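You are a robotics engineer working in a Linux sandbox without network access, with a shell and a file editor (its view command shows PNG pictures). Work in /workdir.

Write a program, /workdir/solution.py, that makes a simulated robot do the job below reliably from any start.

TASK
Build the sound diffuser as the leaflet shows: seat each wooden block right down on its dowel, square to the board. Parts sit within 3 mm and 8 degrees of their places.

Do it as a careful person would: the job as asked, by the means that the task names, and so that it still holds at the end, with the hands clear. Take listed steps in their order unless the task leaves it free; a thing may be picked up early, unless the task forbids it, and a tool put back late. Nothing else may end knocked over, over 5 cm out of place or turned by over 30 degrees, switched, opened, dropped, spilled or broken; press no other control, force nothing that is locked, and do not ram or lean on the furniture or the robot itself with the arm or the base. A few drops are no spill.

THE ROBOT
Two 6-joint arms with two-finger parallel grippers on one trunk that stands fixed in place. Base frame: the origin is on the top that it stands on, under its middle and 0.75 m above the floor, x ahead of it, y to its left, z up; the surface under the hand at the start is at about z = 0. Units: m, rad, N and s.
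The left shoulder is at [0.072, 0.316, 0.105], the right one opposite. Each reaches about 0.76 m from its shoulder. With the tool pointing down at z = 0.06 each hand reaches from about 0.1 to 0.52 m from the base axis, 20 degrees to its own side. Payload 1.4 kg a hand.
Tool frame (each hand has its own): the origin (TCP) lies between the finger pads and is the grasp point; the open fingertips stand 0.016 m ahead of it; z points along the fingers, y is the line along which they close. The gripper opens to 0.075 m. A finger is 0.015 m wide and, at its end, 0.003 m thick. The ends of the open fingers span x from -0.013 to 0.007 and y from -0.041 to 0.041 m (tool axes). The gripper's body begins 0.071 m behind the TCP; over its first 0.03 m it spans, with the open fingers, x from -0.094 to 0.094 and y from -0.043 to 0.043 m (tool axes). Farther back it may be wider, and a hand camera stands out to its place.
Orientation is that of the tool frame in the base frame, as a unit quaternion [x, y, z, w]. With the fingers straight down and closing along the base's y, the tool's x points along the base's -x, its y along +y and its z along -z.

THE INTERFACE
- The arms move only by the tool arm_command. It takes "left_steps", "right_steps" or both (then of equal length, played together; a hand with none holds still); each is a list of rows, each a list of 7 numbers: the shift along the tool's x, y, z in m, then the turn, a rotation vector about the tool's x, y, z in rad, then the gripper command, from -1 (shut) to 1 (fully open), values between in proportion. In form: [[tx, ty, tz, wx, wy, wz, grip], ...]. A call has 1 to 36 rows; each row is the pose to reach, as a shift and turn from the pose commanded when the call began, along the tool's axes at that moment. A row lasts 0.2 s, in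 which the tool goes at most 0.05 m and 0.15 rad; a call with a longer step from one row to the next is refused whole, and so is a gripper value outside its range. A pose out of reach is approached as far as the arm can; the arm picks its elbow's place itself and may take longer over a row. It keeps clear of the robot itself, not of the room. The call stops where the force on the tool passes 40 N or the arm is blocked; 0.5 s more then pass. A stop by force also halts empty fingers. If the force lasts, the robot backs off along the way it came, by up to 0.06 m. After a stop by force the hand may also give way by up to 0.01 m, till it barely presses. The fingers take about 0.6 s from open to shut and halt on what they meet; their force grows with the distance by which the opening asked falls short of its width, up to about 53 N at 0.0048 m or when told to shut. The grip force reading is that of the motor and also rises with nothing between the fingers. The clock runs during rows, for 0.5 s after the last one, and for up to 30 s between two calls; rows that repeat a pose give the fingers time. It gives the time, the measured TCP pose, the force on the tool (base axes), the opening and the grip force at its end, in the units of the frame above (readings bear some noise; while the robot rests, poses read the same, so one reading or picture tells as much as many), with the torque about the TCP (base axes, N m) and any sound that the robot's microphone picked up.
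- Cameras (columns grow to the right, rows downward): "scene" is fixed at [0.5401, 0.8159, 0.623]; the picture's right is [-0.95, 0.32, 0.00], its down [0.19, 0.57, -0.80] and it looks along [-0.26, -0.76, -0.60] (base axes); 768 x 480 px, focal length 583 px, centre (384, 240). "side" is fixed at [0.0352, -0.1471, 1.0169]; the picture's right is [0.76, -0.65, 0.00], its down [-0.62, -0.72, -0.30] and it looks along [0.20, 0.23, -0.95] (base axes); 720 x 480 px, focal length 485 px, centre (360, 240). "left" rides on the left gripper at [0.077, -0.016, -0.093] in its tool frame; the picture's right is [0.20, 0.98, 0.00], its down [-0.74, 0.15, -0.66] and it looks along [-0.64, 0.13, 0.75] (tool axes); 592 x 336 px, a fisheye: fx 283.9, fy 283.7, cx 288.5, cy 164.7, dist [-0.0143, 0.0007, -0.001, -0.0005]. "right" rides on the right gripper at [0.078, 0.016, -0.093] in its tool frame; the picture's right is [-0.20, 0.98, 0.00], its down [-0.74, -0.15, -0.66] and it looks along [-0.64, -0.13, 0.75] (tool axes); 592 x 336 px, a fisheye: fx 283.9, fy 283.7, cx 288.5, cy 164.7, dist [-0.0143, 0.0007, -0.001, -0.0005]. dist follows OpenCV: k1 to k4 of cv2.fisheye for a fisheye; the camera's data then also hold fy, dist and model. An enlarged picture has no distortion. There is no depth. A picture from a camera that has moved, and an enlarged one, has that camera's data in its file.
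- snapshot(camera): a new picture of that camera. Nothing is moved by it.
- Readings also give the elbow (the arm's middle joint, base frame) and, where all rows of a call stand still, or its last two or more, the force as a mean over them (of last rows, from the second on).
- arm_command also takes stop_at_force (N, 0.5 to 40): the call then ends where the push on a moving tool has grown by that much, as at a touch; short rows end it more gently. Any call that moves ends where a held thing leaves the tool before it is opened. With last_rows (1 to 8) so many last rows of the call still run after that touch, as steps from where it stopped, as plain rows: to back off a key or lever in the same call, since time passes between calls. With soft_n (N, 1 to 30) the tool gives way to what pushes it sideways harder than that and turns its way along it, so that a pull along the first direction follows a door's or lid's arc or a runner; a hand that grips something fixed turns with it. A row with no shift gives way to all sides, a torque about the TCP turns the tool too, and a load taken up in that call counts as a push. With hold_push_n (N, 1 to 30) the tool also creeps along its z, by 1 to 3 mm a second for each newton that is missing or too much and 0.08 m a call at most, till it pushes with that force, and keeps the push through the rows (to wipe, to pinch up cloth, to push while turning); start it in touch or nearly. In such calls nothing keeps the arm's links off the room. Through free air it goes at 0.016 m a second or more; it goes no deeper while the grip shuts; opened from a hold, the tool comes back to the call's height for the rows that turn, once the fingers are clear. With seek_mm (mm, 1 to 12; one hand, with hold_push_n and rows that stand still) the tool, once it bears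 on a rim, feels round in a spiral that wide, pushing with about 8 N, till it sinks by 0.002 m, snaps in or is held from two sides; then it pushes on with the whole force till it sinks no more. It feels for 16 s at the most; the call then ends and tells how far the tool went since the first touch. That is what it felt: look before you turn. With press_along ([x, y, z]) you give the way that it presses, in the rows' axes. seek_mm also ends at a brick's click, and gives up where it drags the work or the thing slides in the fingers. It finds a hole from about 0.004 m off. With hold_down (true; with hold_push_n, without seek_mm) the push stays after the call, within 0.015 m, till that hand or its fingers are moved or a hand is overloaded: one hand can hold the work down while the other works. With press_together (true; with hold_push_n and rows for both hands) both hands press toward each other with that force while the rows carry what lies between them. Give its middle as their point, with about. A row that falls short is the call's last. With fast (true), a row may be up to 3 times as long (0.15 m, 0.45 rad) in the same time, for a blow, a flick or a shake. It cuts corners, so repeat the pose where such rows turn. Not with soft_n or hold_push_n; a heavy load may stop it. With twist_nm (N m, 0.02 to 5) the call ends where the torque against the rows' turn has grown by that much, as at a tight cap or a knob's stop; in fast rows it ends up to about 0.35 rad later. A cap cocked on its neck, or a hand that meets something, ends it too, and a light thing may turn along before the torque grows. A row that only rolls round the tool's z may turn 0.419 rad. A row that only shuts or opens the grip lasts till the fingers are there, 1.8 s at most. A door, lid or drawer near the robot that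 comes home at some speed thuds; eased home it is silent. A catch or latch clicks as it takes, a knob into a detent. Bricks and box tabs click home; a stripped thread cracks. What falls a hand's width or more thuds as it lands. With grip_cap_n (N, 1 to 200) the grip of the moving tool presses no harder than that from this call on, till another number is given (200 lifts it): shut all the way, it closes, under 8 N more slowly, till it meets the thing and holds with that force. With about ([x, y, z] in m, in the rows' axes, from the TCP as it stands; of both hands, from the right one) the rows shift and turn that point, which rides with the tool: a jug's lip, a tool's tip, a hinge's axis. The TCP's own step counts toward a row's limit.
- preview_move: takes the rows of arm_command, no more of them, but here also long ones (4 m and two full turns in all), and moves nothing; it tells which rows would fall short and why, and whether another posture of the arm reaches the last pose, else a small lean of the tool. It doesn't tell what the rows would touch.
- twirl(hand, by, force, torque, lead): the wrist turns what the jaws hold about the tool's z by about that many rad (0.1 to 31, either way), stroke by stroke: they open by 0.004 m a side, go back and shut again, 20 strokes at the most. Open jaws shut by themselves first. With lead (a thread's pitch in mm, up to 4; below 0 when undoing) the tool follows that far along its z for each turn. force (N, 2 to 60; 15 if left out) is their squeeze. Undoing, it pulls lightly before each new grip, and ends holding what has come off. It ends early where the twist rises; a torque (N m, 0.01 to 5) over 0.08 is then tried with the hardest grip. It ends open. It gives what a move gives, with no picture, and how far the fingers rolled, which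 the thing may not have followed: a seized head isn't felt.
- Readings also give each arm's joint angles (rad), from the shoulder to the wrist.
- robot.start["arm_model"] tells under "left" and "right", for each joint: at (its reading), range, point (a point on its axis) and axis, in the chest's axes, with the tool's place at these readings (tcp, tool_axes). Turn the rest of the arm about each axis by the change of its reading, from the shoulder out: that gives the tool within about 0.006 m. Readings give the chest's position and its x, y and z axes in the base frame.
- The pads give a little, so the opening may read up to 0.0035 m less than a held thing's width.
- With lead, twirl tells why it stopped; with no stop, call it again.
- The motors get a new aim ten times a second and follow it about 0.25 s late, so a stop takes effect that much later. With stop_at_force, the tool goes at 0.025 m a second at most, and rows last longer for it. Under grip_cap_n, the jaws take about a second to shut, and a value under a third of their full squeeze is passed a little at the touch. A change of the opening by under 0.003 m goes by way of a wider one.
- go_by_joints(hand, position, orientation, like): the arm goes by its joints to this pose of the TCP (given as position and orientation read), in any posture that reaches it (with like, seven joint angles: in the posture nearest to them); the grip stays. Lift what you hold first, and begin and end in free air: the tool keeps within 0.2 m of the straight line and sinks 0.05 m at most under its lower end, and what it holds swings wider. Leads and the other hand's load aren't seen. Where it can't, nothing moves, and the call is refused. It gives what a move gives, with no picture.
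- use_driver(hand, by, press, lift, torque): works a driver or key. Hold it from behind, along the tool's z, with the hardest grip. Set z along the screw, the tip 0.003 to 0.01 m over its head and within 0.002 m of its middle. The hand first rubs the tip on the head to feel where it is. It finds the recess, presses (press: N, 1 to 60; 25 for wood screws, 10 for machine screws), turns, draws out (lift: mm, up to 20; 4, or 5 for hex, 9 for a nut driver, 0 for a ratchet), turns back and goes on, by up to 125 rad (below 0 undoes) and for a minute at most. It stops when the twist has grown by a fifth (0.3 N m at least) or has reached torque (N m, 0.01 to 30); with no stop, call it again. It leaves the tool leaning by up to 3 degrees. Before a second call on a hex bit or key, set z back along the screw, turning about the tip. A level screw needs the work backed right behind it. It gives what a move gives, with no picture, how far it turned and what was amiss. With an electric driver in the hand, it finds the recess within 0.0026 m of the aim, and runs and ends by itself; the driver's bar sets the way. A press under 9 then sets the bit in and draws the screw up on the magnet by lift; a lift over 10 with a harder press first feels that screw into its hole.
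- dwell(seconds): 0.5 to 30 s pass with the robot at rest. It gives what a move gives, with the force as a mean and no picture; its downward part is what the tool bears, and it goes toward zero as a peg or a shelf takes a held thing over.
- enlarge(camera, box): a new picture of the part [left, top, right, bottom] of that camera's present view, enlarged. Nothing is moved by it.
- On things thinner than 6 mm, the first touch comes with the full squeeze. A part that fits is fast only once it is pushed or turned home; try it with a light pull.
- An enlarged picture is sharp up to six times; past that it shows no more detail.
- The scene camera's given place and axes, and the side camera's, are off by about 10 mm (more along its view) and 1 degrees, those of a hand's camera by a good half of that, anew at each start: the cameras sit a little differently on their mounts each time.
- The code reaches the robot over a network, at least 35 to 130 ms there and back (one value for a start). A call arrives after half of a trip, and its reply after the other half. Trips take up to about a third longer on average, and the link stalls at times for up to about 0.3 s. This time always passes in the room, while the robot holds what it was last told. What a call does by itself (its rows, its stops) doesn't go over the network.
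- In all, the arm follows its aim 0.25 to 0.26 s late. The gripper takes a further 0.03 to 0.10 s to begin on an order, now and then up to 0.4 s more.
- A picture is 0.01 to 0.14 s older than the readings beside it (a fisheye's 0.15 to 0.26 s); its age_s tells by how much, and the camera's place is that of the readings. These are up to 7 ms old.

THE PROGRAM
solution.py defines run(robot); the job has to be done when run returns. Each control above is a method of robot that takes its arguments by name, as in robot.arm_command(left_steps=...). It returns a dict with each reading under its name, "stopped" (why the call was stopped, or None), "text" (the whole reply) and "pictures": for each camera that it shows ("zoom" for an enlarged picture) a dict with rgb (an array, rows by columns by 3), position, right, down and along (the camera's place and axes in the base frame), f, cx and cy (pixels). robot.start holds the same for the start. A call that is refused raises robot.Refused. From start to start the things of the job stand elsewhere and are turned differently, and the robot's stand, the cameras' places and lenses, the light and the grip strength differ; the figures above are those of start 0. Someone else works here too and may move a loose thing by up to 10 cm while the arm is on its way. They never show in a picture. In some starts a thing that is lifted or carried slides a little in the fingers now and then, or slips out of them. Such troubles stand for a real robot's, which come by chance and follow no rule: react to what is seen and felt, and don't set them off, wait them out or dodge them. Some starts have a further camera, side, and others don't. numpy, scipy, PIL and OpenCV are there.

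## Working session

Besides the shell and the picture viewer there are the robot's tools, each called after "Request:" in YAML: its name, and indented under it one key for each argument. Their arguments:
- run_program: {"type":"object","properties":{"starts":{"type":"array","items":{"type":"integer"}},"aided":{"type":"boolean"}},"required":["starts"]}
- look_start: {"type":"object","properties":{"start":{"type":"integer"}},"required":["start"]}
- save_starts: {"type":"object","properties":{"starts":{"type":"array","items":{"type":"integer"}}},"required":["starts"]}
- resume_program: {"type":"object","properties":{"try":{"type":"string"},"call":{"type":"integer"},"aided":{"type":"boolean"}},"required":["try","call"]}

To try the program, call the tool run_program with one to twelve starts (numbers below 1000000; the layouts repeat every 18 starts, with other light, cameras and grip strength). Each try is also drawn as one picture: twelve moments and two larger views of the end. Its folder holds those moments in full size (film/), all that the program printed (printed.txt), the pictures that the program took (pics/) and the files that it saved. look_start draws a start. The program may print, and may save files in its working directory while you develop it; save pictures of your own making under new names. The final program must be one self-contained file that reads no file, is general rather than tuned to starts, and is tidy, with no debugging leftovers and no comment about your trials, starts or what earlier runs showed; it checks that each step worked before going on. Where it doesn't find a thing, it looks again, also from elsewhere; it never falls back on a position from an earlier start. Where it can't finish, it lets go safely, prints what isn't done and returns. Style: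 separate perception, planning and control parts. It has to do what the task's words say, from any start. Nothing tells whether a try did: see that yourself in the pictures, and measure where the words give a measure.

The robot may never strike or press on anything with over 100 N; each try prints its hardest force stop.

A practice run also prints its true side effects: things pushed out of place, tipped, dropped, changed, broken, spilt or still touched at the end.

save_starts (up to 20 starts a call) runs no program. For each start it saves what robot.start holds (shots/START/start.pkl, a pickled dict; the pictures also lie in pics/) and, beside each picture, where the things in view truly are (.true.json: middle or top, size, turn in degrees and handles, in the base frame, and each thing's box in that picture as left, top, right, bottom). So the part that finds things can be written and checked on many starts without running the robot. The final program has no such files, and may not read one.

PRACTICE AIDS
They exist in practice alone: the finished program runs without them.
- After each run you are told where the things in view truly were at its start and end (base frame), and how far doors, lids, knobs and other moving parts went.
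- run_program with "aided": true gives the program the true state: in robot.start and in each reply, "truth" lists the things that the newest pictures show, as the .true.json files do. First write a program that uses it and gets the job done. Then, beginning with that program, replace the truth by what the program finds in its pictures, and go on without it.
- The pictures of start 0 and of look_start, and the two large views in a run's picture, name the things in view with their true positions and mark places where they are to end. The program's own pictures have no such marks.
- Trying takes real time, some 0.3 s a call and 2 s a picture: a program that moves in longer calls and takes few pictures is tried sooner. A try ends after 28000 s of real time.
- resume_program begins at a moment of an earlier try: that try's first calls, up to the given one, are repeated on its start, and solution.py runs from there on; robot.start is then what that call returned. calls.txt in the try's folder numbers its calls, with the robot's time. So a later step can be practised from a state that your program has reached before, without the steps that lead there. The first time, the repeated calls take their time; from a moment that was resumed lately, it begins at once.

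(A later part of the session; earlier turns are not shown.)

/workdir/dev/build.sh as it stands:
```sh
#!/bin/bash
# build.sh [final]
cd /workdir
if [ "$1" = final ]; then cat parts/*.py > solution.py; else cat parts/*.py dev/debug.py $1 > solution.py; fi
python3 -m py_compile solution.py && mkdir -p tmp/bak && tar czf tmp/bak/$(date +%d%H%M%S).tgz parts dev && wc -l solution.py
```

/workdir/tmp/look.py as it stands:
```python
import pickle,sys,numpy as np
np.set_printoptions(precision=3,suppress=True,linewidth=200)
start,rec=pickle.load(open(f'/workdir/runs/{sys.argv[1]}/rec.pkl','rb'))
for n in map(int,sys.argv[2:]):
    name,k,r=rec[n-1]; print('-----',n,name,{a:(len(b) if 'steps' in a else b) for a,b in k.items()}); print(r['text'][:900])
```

```bash
cd /workdir && cat parts/35_room.py parts/45_choosing.py
```

```text
# ======================================================================================
# Perception: the room as a whole
# ======================================================================================

# The robot's own body between the arms, as boxes: the trunk, and the foot and the pole of its mast.
TRUNK = ((upright([-0.1, 0, 0.04]), np.array([0.11, 0.25, 0.05])),
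         (upright([0, 0, 0.025]), np.array([0.045, 0.045, 0.025])),
         (upright([-0.03, 0, 0.3]), np.array([0.05, 0.025, 0.3])))


class Clutter:
    """Whatever else stands on the table: the space behind which too few pictures show the bare table."""

    STEP, HEIGHT = 0.01, 0.155

    def __init__(self):
        self.places = table_grid(self.STEP)[:, :, None] + np.outer(np.arange(0, self.HEIGHT + 0.06, self.STEP), UP)
        self.free = self.places[..., 2] > self.HEIGHT
        self.field = None
        self.settle([])

    def carve(self, views, bodies):
        looks, clear = np.zeros((2, *self.free.shape))
        solids = [carry(pose, box_corners(half)) for pose, half in (body.boxes[0] for body in bodies)]
        for view in views:
            rough = cv2.morphologyEx(np.log(view.smooth + 15), cv2.MORPH_GRADIENT, np.ones((3, 3))).max(2) > 0.22
            bare = cv2.erode(view.colours["table"] * ~rough, np.ones((2, 2)))
            pixels = view.project(self.places)
            shown = view.shows(pixels, 1) & (sample(view.cover(map(view.local, solids), 2), pixels) == 0)
            looks += shown
            clear += shown & (sample(bare, pixels) > 127)
        self.free |= (clear > 0.3 * looks) | (clear > 3) & (self.places[..., 2] > 0)
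        self.settle(bodies)

    def settle(self, bodies):
        """Leave out the known bodies, specks and what would float, and measure the distances to the rest."""
        for body in bodies:
            self.free |= (box_distance(*body.boxes[0], self.places[:, :, 1]) < body.surround)[..., None]
        heights = np.logical_and.accumulate(~self.free, axis=2).sum(2)
        patches = ndimage.label(heights, np.ones((3, 3)))[0]
        heights = ndimage.grey_closing(heights * (np.bincount(patches.ravel()) > 3)[patches], 3)
        standing = np.arange(self.free.shape[2]) < heights[..., None]
        self.field = (ndimage.distance_transform_edt(~standing) - ndimage.distance_transform_edt(standing)) * self.STEP

    def distance(self, points):
        at = (points - self.places[0, 0, 0]) / self.STEP
        above = np.maximum(points[..., 2] - self.places[0, 0, -1, 2], 0)
        return ndimage.map_coordinates(self.field, np.moveaxis(at, -1, 0), order=1, mode="nearest") + above


class Room:
    """The board and the blocks, kept up to date from pictures; those in a hand are only counted."""

    SUREST = doubt([0.0005, 0.0005, 0.0002], [0.2, 0.2, 0.6])

    def __init__(self):
        self.board, self.blocks, self.carried, self.clutter = None, [], [], Clutter()

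    def hand_out(self, block):
        self.blocks.remove(block)
        self.carried.append(block)
        block.cell, block.proven, block.searches = None, True, 0

    def take_back(self, block):
        self.carried.remove(block)
        self.blocks.append(block)

    def bodies(self, *without):
        """The board and the blocks whose places are known."""
        blocks = [block for block in self.blocks if not block.lost and block not in without]
        return blocks if self.board is None else [self.board, *blocks]

    def boxes(self, *without):
        return [box for body in self.bodies(*without) + self.lost() for box in body.boxes] + list(TRUNK)

    def loose(self, kind=None):
        return [block for block in self.blocks if block.cell is None and not block.lost and kind in (None, block.kind)]

    def seated(self):
        return {block.cell: block for block in self.blocks if block.cell is not None}

    def lost(self):
        return [block for block in self.blocks if block.lost]

    def missing(self):
        """The kinds of which fewer blocks are known than the leaflet uses."""
        known = [block.kind for block in self.blocks + self.carried]
        return [kind for kind in LENGTHS if known.count(kind) < sum(row.count(kind) for row in PLAN)]

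    def in_doubt(self, kind):
        return kind in self.missing() or not all(block.proven for block in self.loose(kind))

    def forget_unproven(self, kind):
        self.blocks = [block for block in self.blocks if block.proven or block.kind != kind]

    def open_cells(self, kind):
        return [cell for cell in CELLS if PLAN[cell[0]][cell[1]] == kind and cell not in self.seated()]

    def crooked(self):
        """The seated blocks that are not right down or not square to the board."""
        return [block for block in self.seated().values() if block.foot[2] > BOARD_TOP + 0.0025
                or abs(off_square(yaw_of(block.pose) - yaw_of(self.board.pose))) > np.radians(5)]

    def vague_distance(self, points):
        """How far points are from the clutter, and from where a lost block may now be."""
        distances = [box_distance(upright(block.pose[:3, 3] * [1, 1, 0]), np.array([0.12, 0.12, block.length]), points)
                     for block in self.lost()]
        return np.min([self.clutter.distance(points)] + distances, axis=0)

    def locate(self, view, covariance, believed=None, reaches=(12, 7, 4, 2.5)):
        """Fit a view to the room, and the blocks with it. Gives the view's covariance, or None."""
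        blocks = [block for block in self.blocks if not block.lost and view.shows(view.project(block.skin)).any()]
        former = {thing: thing.pose for thing in [view, *blocks]}
        free = {view: covariance, **{block: block.doubt for block in blocks}}
        edges = fit(view, [self.board, *blocks], free, reaches=reaches, believed=believed)
        confirmed = 0
        for body in edges.bodies:
            count, share = edges.support(body)
            confirmed += count * (share > 0.6)
            if body is not self.board and (count < 8 or share <= 0.6):
                body.pose = former.pop(body)
        if confirmed < 12 or confirmed < 0.35 * len(edges.owner):
            for thing, pose in former.items():
                thing.pose = pose
            return None
        for block in blocks:
            if block in former:
                block.doubt = np.diag(np.minimum(np.diag(block.doubt), np.diag(edges.doubts[block] + self.SUREST)))
        return edges.doubts[view]

    def review(self, view):
        """Mark the blocks that a located view should show and does not, and see if one was only moved aside."""
        for block in self.blocks:
            if view.f * WIDTH / norm(block.pose[:3, 3] - view.eye) > 16 and (block.proven or not block.lost):
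                in_sight, share, colour = evidence(view, block, self.bodies(block))
                if in_sight > 0.4 and share > 0.7 and colour > 0.4:
                    block.lost = False
                    self.check_way_up(view, block)
                elif in_sight > 0.4 and share < (0.55 if colour < 0.15 else 0.35):
                    block.lost = True
        for block in self.lost():
            if block.proven and block.stands:
                for found in find_blocks(view, self.bodies(), [block.kind]):
                    if block.lost and norm(found.pose[:3, 3] - block.pose[:3, 3]) < 0.12:
                        block.pose, block.doubt, block.lost, block.proven = found.pose, found.doubt, False, False

    def check_way_up(self, view, block):
        if np.isfinite(block.way_up):
            block.way_up += hole_evidence(view, block, self.bodies(block))
        if block.way_up < 0:
            block.pose, block.way_up = block.pose @ frame(turn([np.pi, 0, 0])), -block.way_up

    def seek(self, views, points):
        """Look round some points for the lost and missing blocks, however they may lie."""
        area = np.column_stack([points.min(0), points.max(0)])[:2].ravel()
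        for kind in LENGTHS:
            while kind in self.missing() + [block.kind for block in self.lost()]:
                block = find_strayed(views, kind, self.bodies(), area)
                if block is None:
                    break
                for view in views:
                    self.check_way_up(view, block)
                self.enter(block)

    def enter(self, found):
        """Take a block that was found for the nearest lost one of its kind, or for one that was missing."""
        gaps = {block: norm(block.pose[:3, 3] - found.pose[:3, 3]) for block in self.lost() if block.kind == found.kind}
        if gaps:
            block = min(gaps, key=lambda block: (block.cell is not None and gaps[block] > 0.003, gaps[block]))
            block.lost = False
            if block.cell is None or gaps[block] > 0.003:
                block.pose, block.doubt, block.way_up = found.pose, found.doubt, found.way_up
                block.cell, block.proven = None, False
        else:
            self.blocks.append(found)
            self.clutter.settle(self.bodies())

    def collect(self, views):
        """Find the blocks in located views, and keep those that the views together bear out best."""
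        for view in views:
            self.blocks += find_blocks(view, self.bodies())
        for _ in range(2):
            for view in views:
                self.locate(view, doubt(0.002, 0.3), reaches=(6, 4, 2.5))
        credits = {block: sum(credit(view, block, self.bodies(block)) for view in views) for block in self.blocks}
        self.blocks = []
        for block in sorted(credits, key=credits.get, reverse=True):
            if credits[block] > 0 and block.kind in self.missing():
                self.blocks.append(block)
        self.clutter.carve(views, self.bodies())


# ======================================================================================
# Planning: which block goes where next, and in which hand
# ======================================================================================

DETOUR = 5.0  # the strain that is worth setting a block down and gripping it anew
TILT_STRAINS = 0.5 * ((TILTS[:, None] - 0.3) / 0.4) ** 2
MIDDLE = np.array([0.24, 0.0])  # a part of the table that both hands reach well


def gap_to(block, poses, others):
    """The gap between a block at each of these poses and the nearest of some other blocks."""
    points = carry(poses, box_skin(block.half))
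    return np.min([box_distance(other.pose, other.half, points).min(1) for other in others]
                  + [np.ones(len(poses))], axis=0)


def way_in(room, block, cell):
    """Three shifts from a seat: a roomy gate, a stop beside the neighbours, and a stop right over it; or None.

    The block comes down a little aside, away from its neighbours, as low as they let it.
    """
    seat = room.board.seat(cell, block.length)
    neighbours = [other for other in room.blocks if other is not block and norm(other.pose[:2, 3] - seat[:2, 3]) < 0.09]
    if gap_to(block, seat[None], neighbours)[0] < -0.004:
        return None
    rises = np.arange(DOWEL_CLEAR, 0.13, 0.005)
    options = []
    for x, y in itertools.product((-1, 0, 1), repeat=2):
        aside = seat[:3, :3] @ [x, y, 0]
        near, far = (gap_to(block, shifted(seat, np.outer(rises, UP) + size * aside), neighbours)
                     for size in (0.004, 0.012))
        stop = max(np.flatnonzero(near < 0.0045), default=-1) + 1
        roomy = [(k, 0.012) for k in range(stop + 3, len(rises)) if (far[stop:] > 0.0045).all() and far[k] > 0.011]
        roomy += [(k, 0.004) for k in range(stop + 3, len(rises)) if near[k] > 0.011]
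        if roomy:
            gate, size = min(roomy)
            options.append((3 * stop + gate + 0.1 * norm(aside), rises[gate] * UP + size * aside,
                            rises[stop] * UP + 0.004 * aside, rises[stop] * UP))
    return min(options, key=lambda option: option[0])[1:] if options else None


class Move:
    """One block taken by one hand and set down again, on a cell of the board or on the table."""

    def __init__(self, strain, arm, block, grip, goal, cell=None):
        self.strain, self.arm, self.block, self.grip, self.goal, self.cell = strain, arm, block, grip, goal, cell


def easiest(moves):
    return min((move for move in moves if np.isfinite(move.strain)), key=lambda move: move.strain, default=None)


class Chooser:
    """Weighs grips for taking and for setting down. Strains come as arrays by attitude and quarter turn."""

    def __init__(self, room, arms):
        self.room, self.arms = room, arms
        self.unseats = False  # whether seated blocks may be taken off again to get at a fallen one
        self.shunted = []

    def handling(self, arm, tools, *without):
        """The strain of coming to each of these poses, of shutting the fingers there and of lifting a block."""
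        wide, shut = (Space(self.room, arm, opening, without=without) for opening in (OPEN, WIDTH))
        stops = ((wide, tools), (wide, backed(tools, HOVER / 2)), (wide, backed(tools, HOVER)),
                 (shut, tools), (shut, shifted(tools, UP * LIFT)))
        strain = np.zeros(tools.shape[:-2])
        for space, stop in stops:
            able = np.isfinite(strain)
            if able.any():
                strain[able] = np.maximum(strain[able], space.strain(stop[able], least=0.002))
        return strain

    def taking(self, arm, block, pose, *without):
        strain = self.handling(arm, pose @ grips_on(block), block, *without)
        return strain + TILT_STRAINS if block.stands else strain

    def can_take(self, block, onward=(0, 0), without=()):
        """Whether a hand can grip the block in an attitude whose onward strain, given by hand, is finite."""
        return any(np.isfinite(self.taking(arm, block, block.pose, *without).min(1) + strains).any()
                   for arm, strains in zip(self.arms, onward))

    def seating(self, arm, block, cell):
        tools, shifts = self.room.board.seat(cell, block.length) @ grips_on(block), way_in(self.room, block, cell)
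        if shifts is None:
            return np.full(tools.shape[:2], np.inf)
        stops = [tools, backed(tools, HOVER / 2)] + [shifted(tools, shift) for shift in shifts]
        return Space(self.room, arm, AJAR, without=(block,)).strain(np.array(stops), wanted=0.009).max(0) + TILT_STRAINS

    @staticmethod
    def join(arm, block, taking, setting, goal, cell=None):
        """The least strained move with one attitude at both ends."""
        total = taking.min(1) + setting.min(1)
        attitude = total.argmin()
        quarter = taking[attitude].argmin()
        goal = goal @ QUARTERS[setting[attitude].argmin() - quarter]
        return Move(total[attitude], arm, block, grips_on(block)[attitude, quarter], goal, cell)

    def next_move(self, kind):
        """A move that stands a fallen block up, seats one of this kind, or gets one nearer to that; or None."""
        for block in self.room.loose():
            move = None if block.stands else self.righting(block)
            if move is not None:
                return move
        blocks = [block for block in self.room.loose(kind) if block.stands]
        move = self.seating_move(blocks, self.room.open_cells(kind))
        return move or next(filter(None, map(self.making_room, blocks)), None)

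    def seating_move(self, blocks, cells):
        """The first move of the easiest way to share these blocks out to these cells; or None."""
        if not blocks:
            return None
        taking = {(arm, block): self.taking(arm, block, block.pose) for arm in self.arms for block in blocks}
        seating = {(arm, cell): self.seating(arm, blocks[0], cell) for arm in self.arms for cell in cells}
        moves = {(block, cell): min((self.join(arm, block, taking[arm, block], seating[arm, cell],
                                               self.room.board.seat(cell, block.length), cell) for arm in self.arms),
                                    key=lambda move: move.strain) for block in blocks for cell in cells}
        pairs = min((list(zip(blocks, order)) for order in itertools.permutations(cells)),
                    key=lambda pairs: sum(min(moves[pair].strain, 2 * DETOUR) for pair in pairs))
        for block, cell in sorted(pairs, key=lambda pair: (moves[pair].strain > DETOUR, pair[1][0])):
            options = [moves[block, cell]]
            if options[0].strain > DETOUR:
                options += self.relays(block, taking, {arm: seating[arm, cell] for arm in self.arms})
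            if easiest(options):
                return easiest(options)
        return None

    def spots(self, block, near, count, room=0.045):
        """Places on the table with so much room round them, a spread of those nearest to a point."""
        places = table_grid(0.02, (0.14, 0.46, -0.45, 0.55)).reshape(-1, 3) + UP * 0.01
        gaps = np.min([box_distance(*box, places) for box in self.room.boxes(block)]
                      + [self.room.vague_distance(places) - 0.015], axis=0)
        worth = 3 * np.minimum(gaps, room + 0.035) - np.linalg.norm(places[:, :2] - near, axis=1)
        worth[gaps < room] = -np.inf
        found = []
        while len(found) < count and np.isfinite(worth.max()):
            found.append(places[worth.argmax(), :2])
            worth[np.linalg.norm(places[:, :2] - found[-1], axis=1) < 0.05] = -np.inf
        return found

    def standing_poses(self, block, near, count, yaws=(0, np.pi / 4)):
        return [upright([*spot, block.length / 2], yaw) for spot in self.spots(block, near, count) for yaw in yaws]

    def resting_poses(self, block, near):
        """Free poses for the block on the table, standing and lying, turned every way."""
        yaws = np.arange(12) * np.pi / 6
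        lying = [upright([*spot, WIDTH / 2], yaw) @ frame(turn([0, np.pi / 2, 0]))
                 for spot in self.spots(block, near, 6, norm(block.half[1:]) + 0.017) for yaw in yaws]
        return np.array(self.standing_poses(block, near, 8, yaws) + lying).reshape(-1, 4, 4)

    def righting(self, block, depth=2):
        """A move that stands a block on the table, lays it so that a hand then can, or makes room for that; or None."""
        grips, rests = grips_on(block), self.resting_poses(block, (MIDDLE + block.pose[:2, 3]) / 2)
        standing = rests[:, 2, 2] > 0.5
        if not standing.any():
            return None
        setting = {arm: np.array([self.handling(arm, rests @ grip, block) for grip in grips[:, 0]])
                   for arm in self.arms}
        onward = np.min([strain + strain[:, standing].min(1, keepdims=True) for strain in setting.values()],
                        axis=(0, 1))
        onward = np.where(standing, 0, onward + 2.0)
        moves = []
        for arm in self.arms:
            taking = self.taking(arm, block, block.pose)
            total = taking.min(1, keepdims=True) + setting[arm] + onward
            attitude, rest = np.unravel_index(total.argmin(), total.shape)
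            quarter = taking[attitude].argmin()
            moves.append(Move(total.min(), arm, block, grips[attitude, quarter], rests[rest] @ QUARTERS[-quarter]))
        return easiest(moves) or self.making_room(block, [(setting[arm] + onward).min(1) for arm in self.arms], depth)

    def setting_down(self, arm):
        """A move that puts the held block on the table as it is gripped, standing if it can be; or None."""
        rests = self.resting_poses(arm.held, (arm.pose[:2, 3] + arm.linkage.base) / 2 + [0.05, 0])
        if not len(rests):
            return None
        goals = (rests[:, None] @ QUARTERS).reshape(-1, 4, 4)
        strains = self.handling(arm, goals @ arm.grip) + DETOUR * (goals[:, 2, 2] < 0.5)
        strains += np.linalg.norm(goals[:, :2, 3] - arm.pose[:2, 3], axis=1)
        return easiest([Move(strains.min(), arm, arm.held, arm.grip, goals[strains.argmin()])])

    def relays(self, block, taking, seating):
        """Moves to spots on the table from which a hand can then seat the block."""
        moves = []
        for spot in self.standing_poses(block, MIDDLE, 8):
            there = {arm: self.taking(arm, block, spot) for arm in self.arms}
            onward = min((there[arm].min(1) + seating[arm].min(1)).min() for arm in self.arms)
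            for arm in self.arms:
                moves.append(self.join(arm, block, taking[arm, block], there[arm], spot))
                moves[-1].strain += onward + 2.0
        return moves

    def making_room(self, block, onward=(0, 0), depth=2):
        """A move that takes away one of the fewest blocks that keep the hands off this one; or None."""
        gaps = {other: norm(other.pose[:2, 3] - block.pose[:2, 3]) for other in self.room.bodies(block)[1:]
                if self.shunted.count(other) < 2 and (other.cell is None or self.unseats)}
        near = [other for other in gaps if gaps[other] < 0.18]
        if depth == 0 or self.can_take(block, onward) or not self.can_take(block, onward, near):
            return None
        for other in sorted(near, key=lambda other: (other.cell is None, -gaps[other])):
            if self.can_take(block, onward, [each for each in near if each is not other]):
                near.remove(other)
        for other in sorted(near, key=lambda other: -other.top[2]):
            move = self.shunting(other, block) if other.stands else self.righting(other, depth - 1)
            if move is not None:
                self.shunted.append(move.block)
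                return move
        return None

    def shunting(self, block, away_from):
        """A move that stands a standing block elsewhere, away from another; or None."""
        spots = [spot for spot in self.standing_poses(block, MIDDLE, 12)
                 if norm(spot[:2, 3] - away_from.pose[:2, 3]) > 0.16]
        taking = {arm: self.taking(arm, block, block.pose) for arm in self.arms}
        return easiest(self.join(arm, block, taking[arm], self.taking(arm, block, spot), spot)
                       for arm in self.arms for spot in spots)
```

```bash
cd /workdir && sed 's/np.float64//g' runs/027_start83/log.txt | cut -c1-200 | sed -n 126,140p; echo; sed 's/np.float64//g' runs/027_start86/log.txt | cut -c1-200 | sed -n 111,124p; python3 tmp/look.py 027_start83 283 284 | cut -c1-400 | grep -v "joint\|elbow\|chest\|right_"; python3 tmp/look.py 027_start86 248 249 | cut -c1-400 | grep -v "joint\|elbow\|chest\|right_"
```

```text
[266 462s] look r ok moved [-0.4  0.1 -0.1 -0.   0.  -0. ]  
[266 462s] --- SEATED medium@(3, 3) [ 0.2  0.2 -0.2] [ 0.1 -0.  -0.1]
[266 462s] === TAKE left long [195.8  44.4   0. ] [ 0.   0.  36.9] tilt 18  to (0, 0) strain 0.0 heading -89
[273 482s] look l ok moved [ 0.4  0.4  0.5  0.1 -0.1  0.1]  
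[275 484s] look l ok moved [ 0.1  0.1 -0.1  0.1  0.  -0. ]  
[277 487s] look l ok moved [-0.   0.1  0.1 -0.3  0.1  0.1]  
[280 490s]    load True 72 0.97 change [ 0.1  0.2 -0.2 -0.2  0.  -0. ] vs plan [ 0.5  0.2 -0.3 -0.2  0.3 -0.1]
[280 490s] look l ok moved [-0.2 -0.3 -0.3  0.2 -0.  -0.1] long [196.   44.5   0.2] [-0.1  0.1 37. ] 
[281 492s] --- seat [array([-0.1, 12. , 35.7]), array([-0. ,  4. , 20.7]), array([ 0. ,  0. , 20.7])]
[283 496s]    truth long wooden block [386. 102. 165.] yaw 76.0 tilt 11
[284 500s]    truth long wooden block [438. 215.  29.] yaw -93.0 tilt 105
[284 500s]    cmd l 13 [ 84.7  27.7  52.6   5.    4.7 -15.7] {} F [2.1 0.1 1.1] w 0.0 stopped in row 13 (left hand): the held thing left the tool; the commanded pose is now the measured one
[284 500s] !!! the long block left the left hand
[288 501s] look l ok moved [-0.1 -0.2  0.1  0.  -0.1  0.1]  lost:['long']
[291 508s] look l ok moved [ 0.3  0.2 -0.1  0.   0.2  0. ]  lost:['long']

[236 427s] look l ok moved [-0.4 -0.7 -0.1  0.   0.  -0.1]  
[236 427s] --- SEATED long@(0, 0) [ 0.2  0.  -0.2] [0.  0.  0.1]
[236 427s] === TAKE left long [473.6 251.9   0. ] [-0.   0.   3.3] tilt 34  to (1, 2) strain 0.7 heading 0
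[239 431s] look l ok moved [ 0.5 -0.3  0.5 -0.1 -0.1 -0. ]  
[241 433s] look l ok moved [ 0.2  0.8 -0.4 -0.   0.1  0.1]  
[243 435s] look l ok moved [ 0.  -0.  -0.2 -0.1 -0.   0. ]  
[245 437s]    load True 22 0.95 change [-0.  -0.2 -0.  -0.1  0.   0. ] vs plan [ 0.2 -0.2 -0.5  0.4  0.3  0.3]
[245 437s] look l ok moved [-0.1 -0.1  0.1 -0.  -0.1  0. ] long [473.3 251.1   0. ] [-0.1 -0.   2.9] 
[246 440s] --- seat [array([ 12. , -12. ,  35.7]), array([ 4. , -4. , 20.7]), array([ 0. ,  0. , 20.7])]
[248 445s]    truth long wooden block [429. 135. 174.] yaw -35.0 tilt 7
[249 450s]    truth long wooden block [489.  43.  32.] yaw -180.0 tilt 102
[249 450s]    cmd l 21 [  11.6 -103.8   67.8  -12.9   -1.   -33.6] {} F [-1.2  1.1 -2.3] w 0.0 stopped in row 20 (left hand): the held thing left the tool; the commanded pose is now the measured one h
[249 450s] !!! the long block left the left hand
[253 451s] look l ok moved [-1.1 -0.6 -0.1  0.1  0.1 -0.3]  lost:['long']
----- 283 arm_command {'left_steps': 14}
time: 495.8
left_position: [0.3791, 0.1094, 0.2077]
left_orientation: [0.764, 0.61, -0.099, 0.185]
left_force: [6.6, -3.1, 3.1]
left_torque: [0.1, 0.0, -0.01]
left_grip_width: 0.0392
left_grip_force: 50.0
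----- 284 arm_command {'left_steps': 13}
time: 499.6
left_position: [0.4273, 0.1596, 0.1345]
left_orientation: [0.685, 0.71, -0.119, 0.113]
left_force: [2.1, 0.1, 1.1]
left_mean force: [0.9, -0.4, 0.71]
left_torque: [0.02, 0.01, -0.03]
left_grip_width: 0.0
left_grip_force: 39.8
stopped in row 13 (left hand): the held t
----- 248 arm_command {'left_steps': 22}
time: 444.9
left_position: [0.4271, 0.1273, 0.2207]
left_orientation: [0.328, 0.897, -0.007, 0.295]
left_force: [6.3, -1.5, 2.5]
left_torque: [0.01, 0.09, -0.07]
left_grip_width: 0.0392
left_grip_force: 51.9
----- 249 arm_command {'left_steps': 21}
time: 449.5
left_position: [0.3968, 0.0374, 0.1485]
left_orientation: [0.021, 0.944, 0.004, 0.331]
left_force: [-1.2, 1.1, -2.3]
left_torque: [-0.03, 0.0, 0.01]
left_grip_width: 0.0
left_grip_force: 37.6
heard: thud
stopped in row 20 (left hand): the held thing left the tool; the commanded pose is now the measured one
```

```bash
cd /workdir && cat parts/40_planning.py; sed 's/np.float64//g' runs/027_start85/log.txt | cut -c1-240 | sed -n 5,60p | grep -v "look\|load"
```

```text
# ======================================================================================
# Planning: grips, ways through the room, and places to look from
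# ======================================================================================

PAD = np.array([-0.001, 0.0, 0.007])  # the middle of what the pads touch, in the tool frame
PAD_DEPTH = 0.009  # so far below a block's top the fingertips stay over the next shorter kind
TILTS = np.radians([-30, -20, -10, 0, 10, 18, 26, 34, 41, 47])
FINGERS_DOWN = np.diag([-1.0, 1.0, -1.0])
QUARTERS = frame(turn(np.outer(np.arange(4) * np.pi / 2, UP)))
OPEN, AJAR = 0.058, 0.049
HOVER, LIFT = 0.05, 0.025
TURRET = np.array([0.045, 0.045, 0.07])  # half the size of a box round an arm's foot
PARKED_ELBOW = np.array([0.08, 0.08, 0.12])  # and of one round its elbow when it is out of the way
DOWEL_CLEAR = DOWEL_TOP - BOARD_TOP + 0.005  # so far above its seat a block passes over the dowel


def pointing(position, heading, tilt):
    """The tool with its fingers down, then tilted so that their tips lead in the heading's direction."""
    return frame(turn(UP * heading) @ turn([0, -tilt, 0]) @ FINGERS_DOWN, position)


def grips_on(block):
    """The tool's poses in the block's frame, by attitude and quarter turn: from above for a block that
    stands, else from all round with the camera to either side."""
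    if block.stands:
        tools = [pointing(UP * (block.length / 2 - PAD_DEPTH), 0, tilt) for tilt in TILTS]
    else:
        inner = block.half - 0.011
        tools = [pointing(np.zeros(3), 0, tilt) @ upright(np.zeros(3), roll)
                 for tilt in np.linspace(0, np.pi, 25) for roll in (0, np.pi)]
        if block.length < WIDTH:  # by its two ends as well
            tools += [frame(turn([np.pi / 2, 0, 0])) @ tool for tool in tools[:24]]
        tools = [shifted(tool, np.clip(-0.1 * tool[:3, 2], -inner, inner)) for tool in tools]
    return QUARTERS @ np.array(tools)[:, None] @ frame(position=-PAD)


def backed(tool, distance):
    return tool @ upright(-UP * distance)


def crowding(clearance, wanted):
    return (np.maximum(wanted - clearance, 0) / wanted) ** 2


class Space:
    """The room as one arm finds it, with a given opening and load."""

    def __init__(self, room, arm, opening, load=None, grip=None, without=(), other_balls=()):
        self.room, self.arm = room, arm
        self.shape = gripper_balls(opening, SIDES[arm.side])
        if load is not None:
            skin = carry(inverse(grip), box_skin(load.half))
            self.shape = np.vstack([self.shape, np.column_stack([skin, np.zeros(len(skin))])])
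        self.turrets = [(upright([*each.linkage.base, TURRET[2]]), TURRET) for each in (arm, arm.other)]
        self.boxes = room.boxes(*without) + self.turrets + [(upright([*arm.other.linkage.base, 0.32]), PARKED_ELBOW)]
        self.boxes += [(upright(ball[:3]), np.full(3, 0.8 * ball[3])) for ball in other_balls if ball[3] > 0.025]

    def clearances(self, angles):
        """For each posture: the gap to the known things and the table, and the gap to what is known less
        well, which is the clutter and how near the robot lets the gripper come to its upper arm and the turrets."""
        tools, joints, _ = self.arm.linkage.forward(angles)
        upper_arm = balls_along(joints[:, 1], joints[:, 2], 8, 0.063)[:, :, None]
        bulk = self.shape[self.shape[:, 3] > 0.012]
        own_gaps = np.linalg.norm(carry(tools, bulk[:, :3])[:, None] - upper_arm[..., :3], axis=3)
        own_gaps -= bulk[:, 3] + upper_arm[..., 3]
        tools = nudged(tools, self.arm.calibration.error(angles))
        forearm = balls_along(joints[:, 2], joints[:, 3], 5, 0.045)
        points = np.concatenate([carry(tools, self.shape[:, :3]), forearm[..., :3]], 1)
        radii = np.broadcast_to(np.r_[self.shape[:, 3], forearm[0, :, 3]], points.shape[:2])
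        gaps = np.minimum(points[..., 2] - radii, 0.04)
        for pose, half in self.boxes:
            reach = np.abs(pose[:3, :3]) @ half + 0.04
            near = np.ones(gaps.shape, bool)
            for axis in range(3):
                near &= np.abs(points[..., axis] - pose[axis, 3]) < reach[axis] + radii
            if near.any():
                gaps[near] = np.minimum(gaps[near], box_distance(pose, half, points[near]) - radii[near])
        vague = np.min([box_distance(*box, points) - 0.02 for box in self.turrets]
                       + [self.room.vague_distance(points)], axis=0)
        return gaps.min(1), np.minimum((vague - radii).min(1), own_gaps.min((1, 2)))

    def postures(self, tools):
        return self.arm.linkage.solve(self.arm.calibration.read(tools))

    def strain(self, tools, wanted=0.012, least=0.001):
        """How unwelcome each pose of the tool is; infinite where it cannot be taken."""
        angles = self.postures(tools.reshape(-1, 4, 4))
        slack = self.arm.linkage.slack(angles)
        strain = np.full(len(angles), np.inf)
        able = slack > 0.03
        if able.any():
            gap, clutter_gap = self.clearances(angles[able])
            strain[able] = np.where(gap < least, np.inf, 2 * crowding(slack[able], 0.15) + 2 * crowding(gap, wanted)
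                                    + np.minimum(crowding(clutter_gap, 0.015), 6))
        blame = np.zeros(len(angles))
        for mishap in self.arm.mishaps:
            twists = twist_between(mishap, tools.reshape(-1, 4, 4)) / np.repeat([0.03, 0.4], 3)
            blame += np.exp(-(twists ** 2).sum(1))
        return np.where(blame > self.arm.patience, np.inf, strain + 3 * blame).reshape(tools.shape[:-2])

    def toll(self, start, end, length, least):
        gap, clutter_gap = self.clearances(start + np.outer(np.linspace(0, 1, int(length / 0.012) + 3), end - start))
        if gap.min() < least:
            return np.inf
        return length * (25 * crowding(gap, 0.022).mean() + 6 * crowding(clutter_gap, 0.02).mean())

    def waypoints(self, ends):
        """Free postures above the two ends of a way, and some all round."""
        chance = np.random.default_rng(0)
        found = []
        for tool in nudged(self.arm.linkage.forward(ends)[0], self.arm.calibration.error(ends)):
            outward = unit(np.r_[tool[:2, 3] - self.arm.linkage.base, 0])
            twists = [np.r_[UP * rise, np.cross(outward, UP) * tilt]
                      for rise in (0.03, 0.06, 0.09, 0.12, 0.15) for tilt in (0, 0.25, 0.5)]
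            twists += [np.r_[chance.uniform([-0.07, -0.07, 0.01], [0.07, 0.07, 0.16]),
                             np.cross(outward, UP) * chance.uniform(0, 0.6)] for _ in range(16)]
            found.append(self.postures(nudged(tool, np.array(twists))))
        found.append(self.postures(np.array([
            pointing([*self.arm.linkage.base + out * np.array([np.cos(way), np.sin(way)]), height], way, 0.65)
            for way in np.arange(-1.6, 1.7, 0.4) for out, height in ((0.24, 0.27), (0.36, 0.25))])))
        found = np.vstack(found)
        found = found[self.arm.linkage.slack(found) > 0.04]
        return found[self.clearances(found)[0] > 0.008]

    def routes(self, start, goal):
        """Lists of postures that lead from one to the other, straight in the joints between them, best first."""
        ends = np.array([start, goal])
        least = min(0.005, self.clearances(ends)[0].min() - 0.001)
        nodes = np.vstack([ends, self.waypoints(ends)])
        lengths = np.linalg.norm((nodes[:, None] - nodes) * [0.35, 0.35, 0.3, 0.2, 0.15, 0.1], axis=2)
        costs, tried = 1.3 * lengths + 0.08, np.zeros(lengths.shape, bool)
        for attempt in range(400):
            usable = np.where(tried | (attempt % 80 < 79), costs, np.inf)
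            totals, previous = dijkstra(usable, indices=1, return_predecessors=True)
            if np.isinf(totals[0]):
                continue
            path = [0]
            while path[-1] != 1:
                path.append(previous[path[-1]])
            untried = [(a, b) for a, b in zip(path, path[1:]) if not tried[a, b]]
            if not untried:
                yield nodes[path]
                costs[path[:-1], path[1:]] = costs[path[1:], path[:-1]] = np.inf
                costs[path[1:-1]] += 1
            for a, b in untried:
                tried[a, b] = tried[b, a] = True
                costs[a, b] = costs[b, a] = lengths[a, b] + 0.05 + self.toll(nodes[a], nodes[b], lengths[a, b], least)


def high_postures(arm):
    """A spread of postures well above the table, on the arm's own side, with the camera looking down."""
    linkage = arm.linkage
    angles = np.random.default_rng(0).uniform(*(linkage.limits + [0.12, -0.12]).T, (60000, 6))
    tools = np.concatenate([linkage.forward(some)[0] for some in np.array_split(angles, 12)])
    x, y, z = tools[:, :3, 3].T
    out = np.linalg.norm(tools[:, :2, 3] - linkage.base, axis=1)
    return angles[(x > 0.14) & (x < 0.42) & (y * SIDES[arm.side] > 0) & (out > 0.16) & (out < 0.4) & (z > 0.18)
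                  & (z < 0.33) & (tools[:, 2, 2] < -0.35) & ((tools @ arm.mount)[:, 2, 2] < -0.3)
                  & (linkage.slack(angles) > 0.1) & (np.abs(angles[:, 0]) < 1.7)]


def viewpoints(room, arm, points, count):
    """Postures from which the hand's camera together sees the points best."""
    need = np.ones(len(points))
    gap, clutter_gap = Space(room, arm, OPEN).clearances(arm.lookouts)
    angles = arm.lookouts[(gap > 0.035) & (clutter_gap > 0.03)]
    cameras = nudged(arm.linkage.forward(angles)[0], arm.calibration.error(angles)) @ arm.mount
    local = carry(inverse(cameras), points)
    distance = np.linalg.norm(local, axis=2)
    steep = (cameras[:, None, 2, 3] - points[:, 2]) / distance
    worth = arm.blank.shows(arm.blank.pixels(local), 20) * steep * np.minimum(0.33 / distance, 1)
    worth *= np.exp(-0.04 * np.linalg.norm(angles - arm.angles, axis=1))[:, None]
    chosen = []
    for _ in range(min(count, len(angles))):
        best = (worth @ need).argmax()
        chosen.append(angles[best])
        need *= 1 - 0.75 * worth[best]
        worth[np.linalg.norm(cameras[:, :3, 3] - cameras[best, :3, 3], axis=1) < 0.05] = 0
    return chosen
[58 112s]    preview left hand would fall short: row 30 (row 30: the arm would meet the robot's body; short by 0.011 m and 0.0 rad; no clear posture reaches the last pose from here; it does with the tool turned by [0.227, 0.017, -0.122] rad
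[59 112s]    preview left hand would fall short: row 30 (row 30: the arm would meet the robot's body; short by 0.01 m and 0.0 rad; no clear posture reaches the last pose from here; it does with the tool turned by [0.227, 0.017, -0.122] rad 
[60 112s]    preview left hand would fall short: row 30 (row 30: the arm would meet the robot's body; short by 0.01 m and 0.0 rad; no clear posture reaches the last pose from here; it does with the tool turned by [0.227, 0.017, -0.122] rad 
[61 112s]    preview left hand would fall short: row 30 (row 30: the arm would meet the robot's body; short by 0.01 m and 0.0 rad; no clear posture reaches the last pose from here; it does with the tool turned by [0.227, 0.017, -0.122] rad 
[61 112s] !!! there is no free way for the left arm
[61 112s] === TAKE left short [157.6 120.2  -0. ] [ -0.   -0.  -31.2] tilt 18  to (1, 1) strain 0.1 heading 0
[72 161s] --- seat [array([ 0. ,  0. , 35.7]), array([ 0. ,  0. , 20.7]), array([ 0. ,  0. , 20.7])]
[75 169s]    truth short wooden block [338.  49.  70.] yaw -1.0 tilt 0
[86 182s] --- SEATED short@(1, 1) [-0.1 -0.1 -0.1] [-0.1 -0.   0.3]
[86 182s] === TAKE left short [ 64.  151.5   0. ] [-0.  -0.   1.1] tilt 10  to (2, 2) strain 1.4 heading -90
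[92 192s]    ### left hand out of reach, approached as far as the arm can: row 3 (row 3: the arm would meet the robot's body; short by 0.006 m and 0.0 rad)
[92 192s] !!! the left hand did not get to the short block: out of reach
[93 194s] === TAKE right short [  74.4 -155.2    0. ] [ -0.   0. -20.] tilt 26  to (2, 2) strain 2.9 heading 90
[97 204s]    preview right hand would fall short: row 27, 28, 29, 30 (row 27: the arm would meet the robot's body; short by 0.007 m and 0.017 rad; no clear posture reaches the last pose from here)
[98 204s]    preview right hand would fall short: row 27, 28, 29, 30 (row 27: the arm would meet the robot's body; short by 0.009 m and 0.035 rad; no clear posture reaches the last pose from here)
[99 204s]    preview right hand would fall short: row 27, 28, 29, 30 (row 27: the arm would meet the robot's body; short by 0.003 m and 0.017 rad; no clear posture reaches the last pose from here)
[100 204s]    preview right hand would fall short: row 28, 29, 30 (row 28: the arm would meet the robot's body; short by 0.018 m and 0.035 rad; no clear posture reaches the last pose from here)
[100 204s] !!! there is no free way for the right arm
[100 204s] === TAKE right short [ 64.4 151.7  -0. ] [ 0. -0.  1.] tilt 10  to (3, 0) strain 1.5 heading 90
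[111 226s] --- seat [array([ 0. ,  0. , 35.7]), array([ 0. ,  0. , 20.7]), array([ 0. ,  0. , 20.7])]
[113 230s]    truth short wooden block [151. 100.  82.] yaw -48.0 tilt 4
[114 233s]    truth short wooden block [258.  94.  71.] yaw 0.0 tilt 0
[123 244s] --- SEATED short@(3, 0) [ 0.3 -0.2 -0. ] [-0.  -0.1  0.1]
[125 244s] === TAKE right short [  74.7 -155.     0. ] [ -0.    0.  -19.9] tilt 26  to (2, 2) strain 6.0 heading 90
[126 244s]    preview right hand would fall short: row 26, 27, 28, 29, 30 (row 26: the arm would meet the robot's body; short by 0.005 m and 0.017 rad; no clear posture reaches the last pose from here)
[127 244s]    preview right hand would fall short: row 27, 28, 29, 30 (row 27: the arm would meet the robot's body; short by 0.011 m and 0.035 rad; no clear posture reaches the last pose from here)
[128 244s]    preview right hand would fall short: row 28, 29, 30 (row 28: the arm would meet the robot's body; short by 0.018 m and 0.017 rad; no clear posture reaches the last pose from here)
[129 244s]    preview right hand would fall short: row 27, 28, 29, 30 (row 27: the arm would meet the robot's body; short by 0.006 m and 0.017 rad; no clear posture reaches the last pose from here)
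[129 244s] !!! there is no free way for the right arm
[129 244s] === TAKE right long [ 160.2 -135.7    0. ] [ 0. -0. 15.] tilt 18  to [140.  50.] strain 0.0 heading 90
```

```bash
cd /workdir && dev/build.sh
```

```text
2467 solution.py
```

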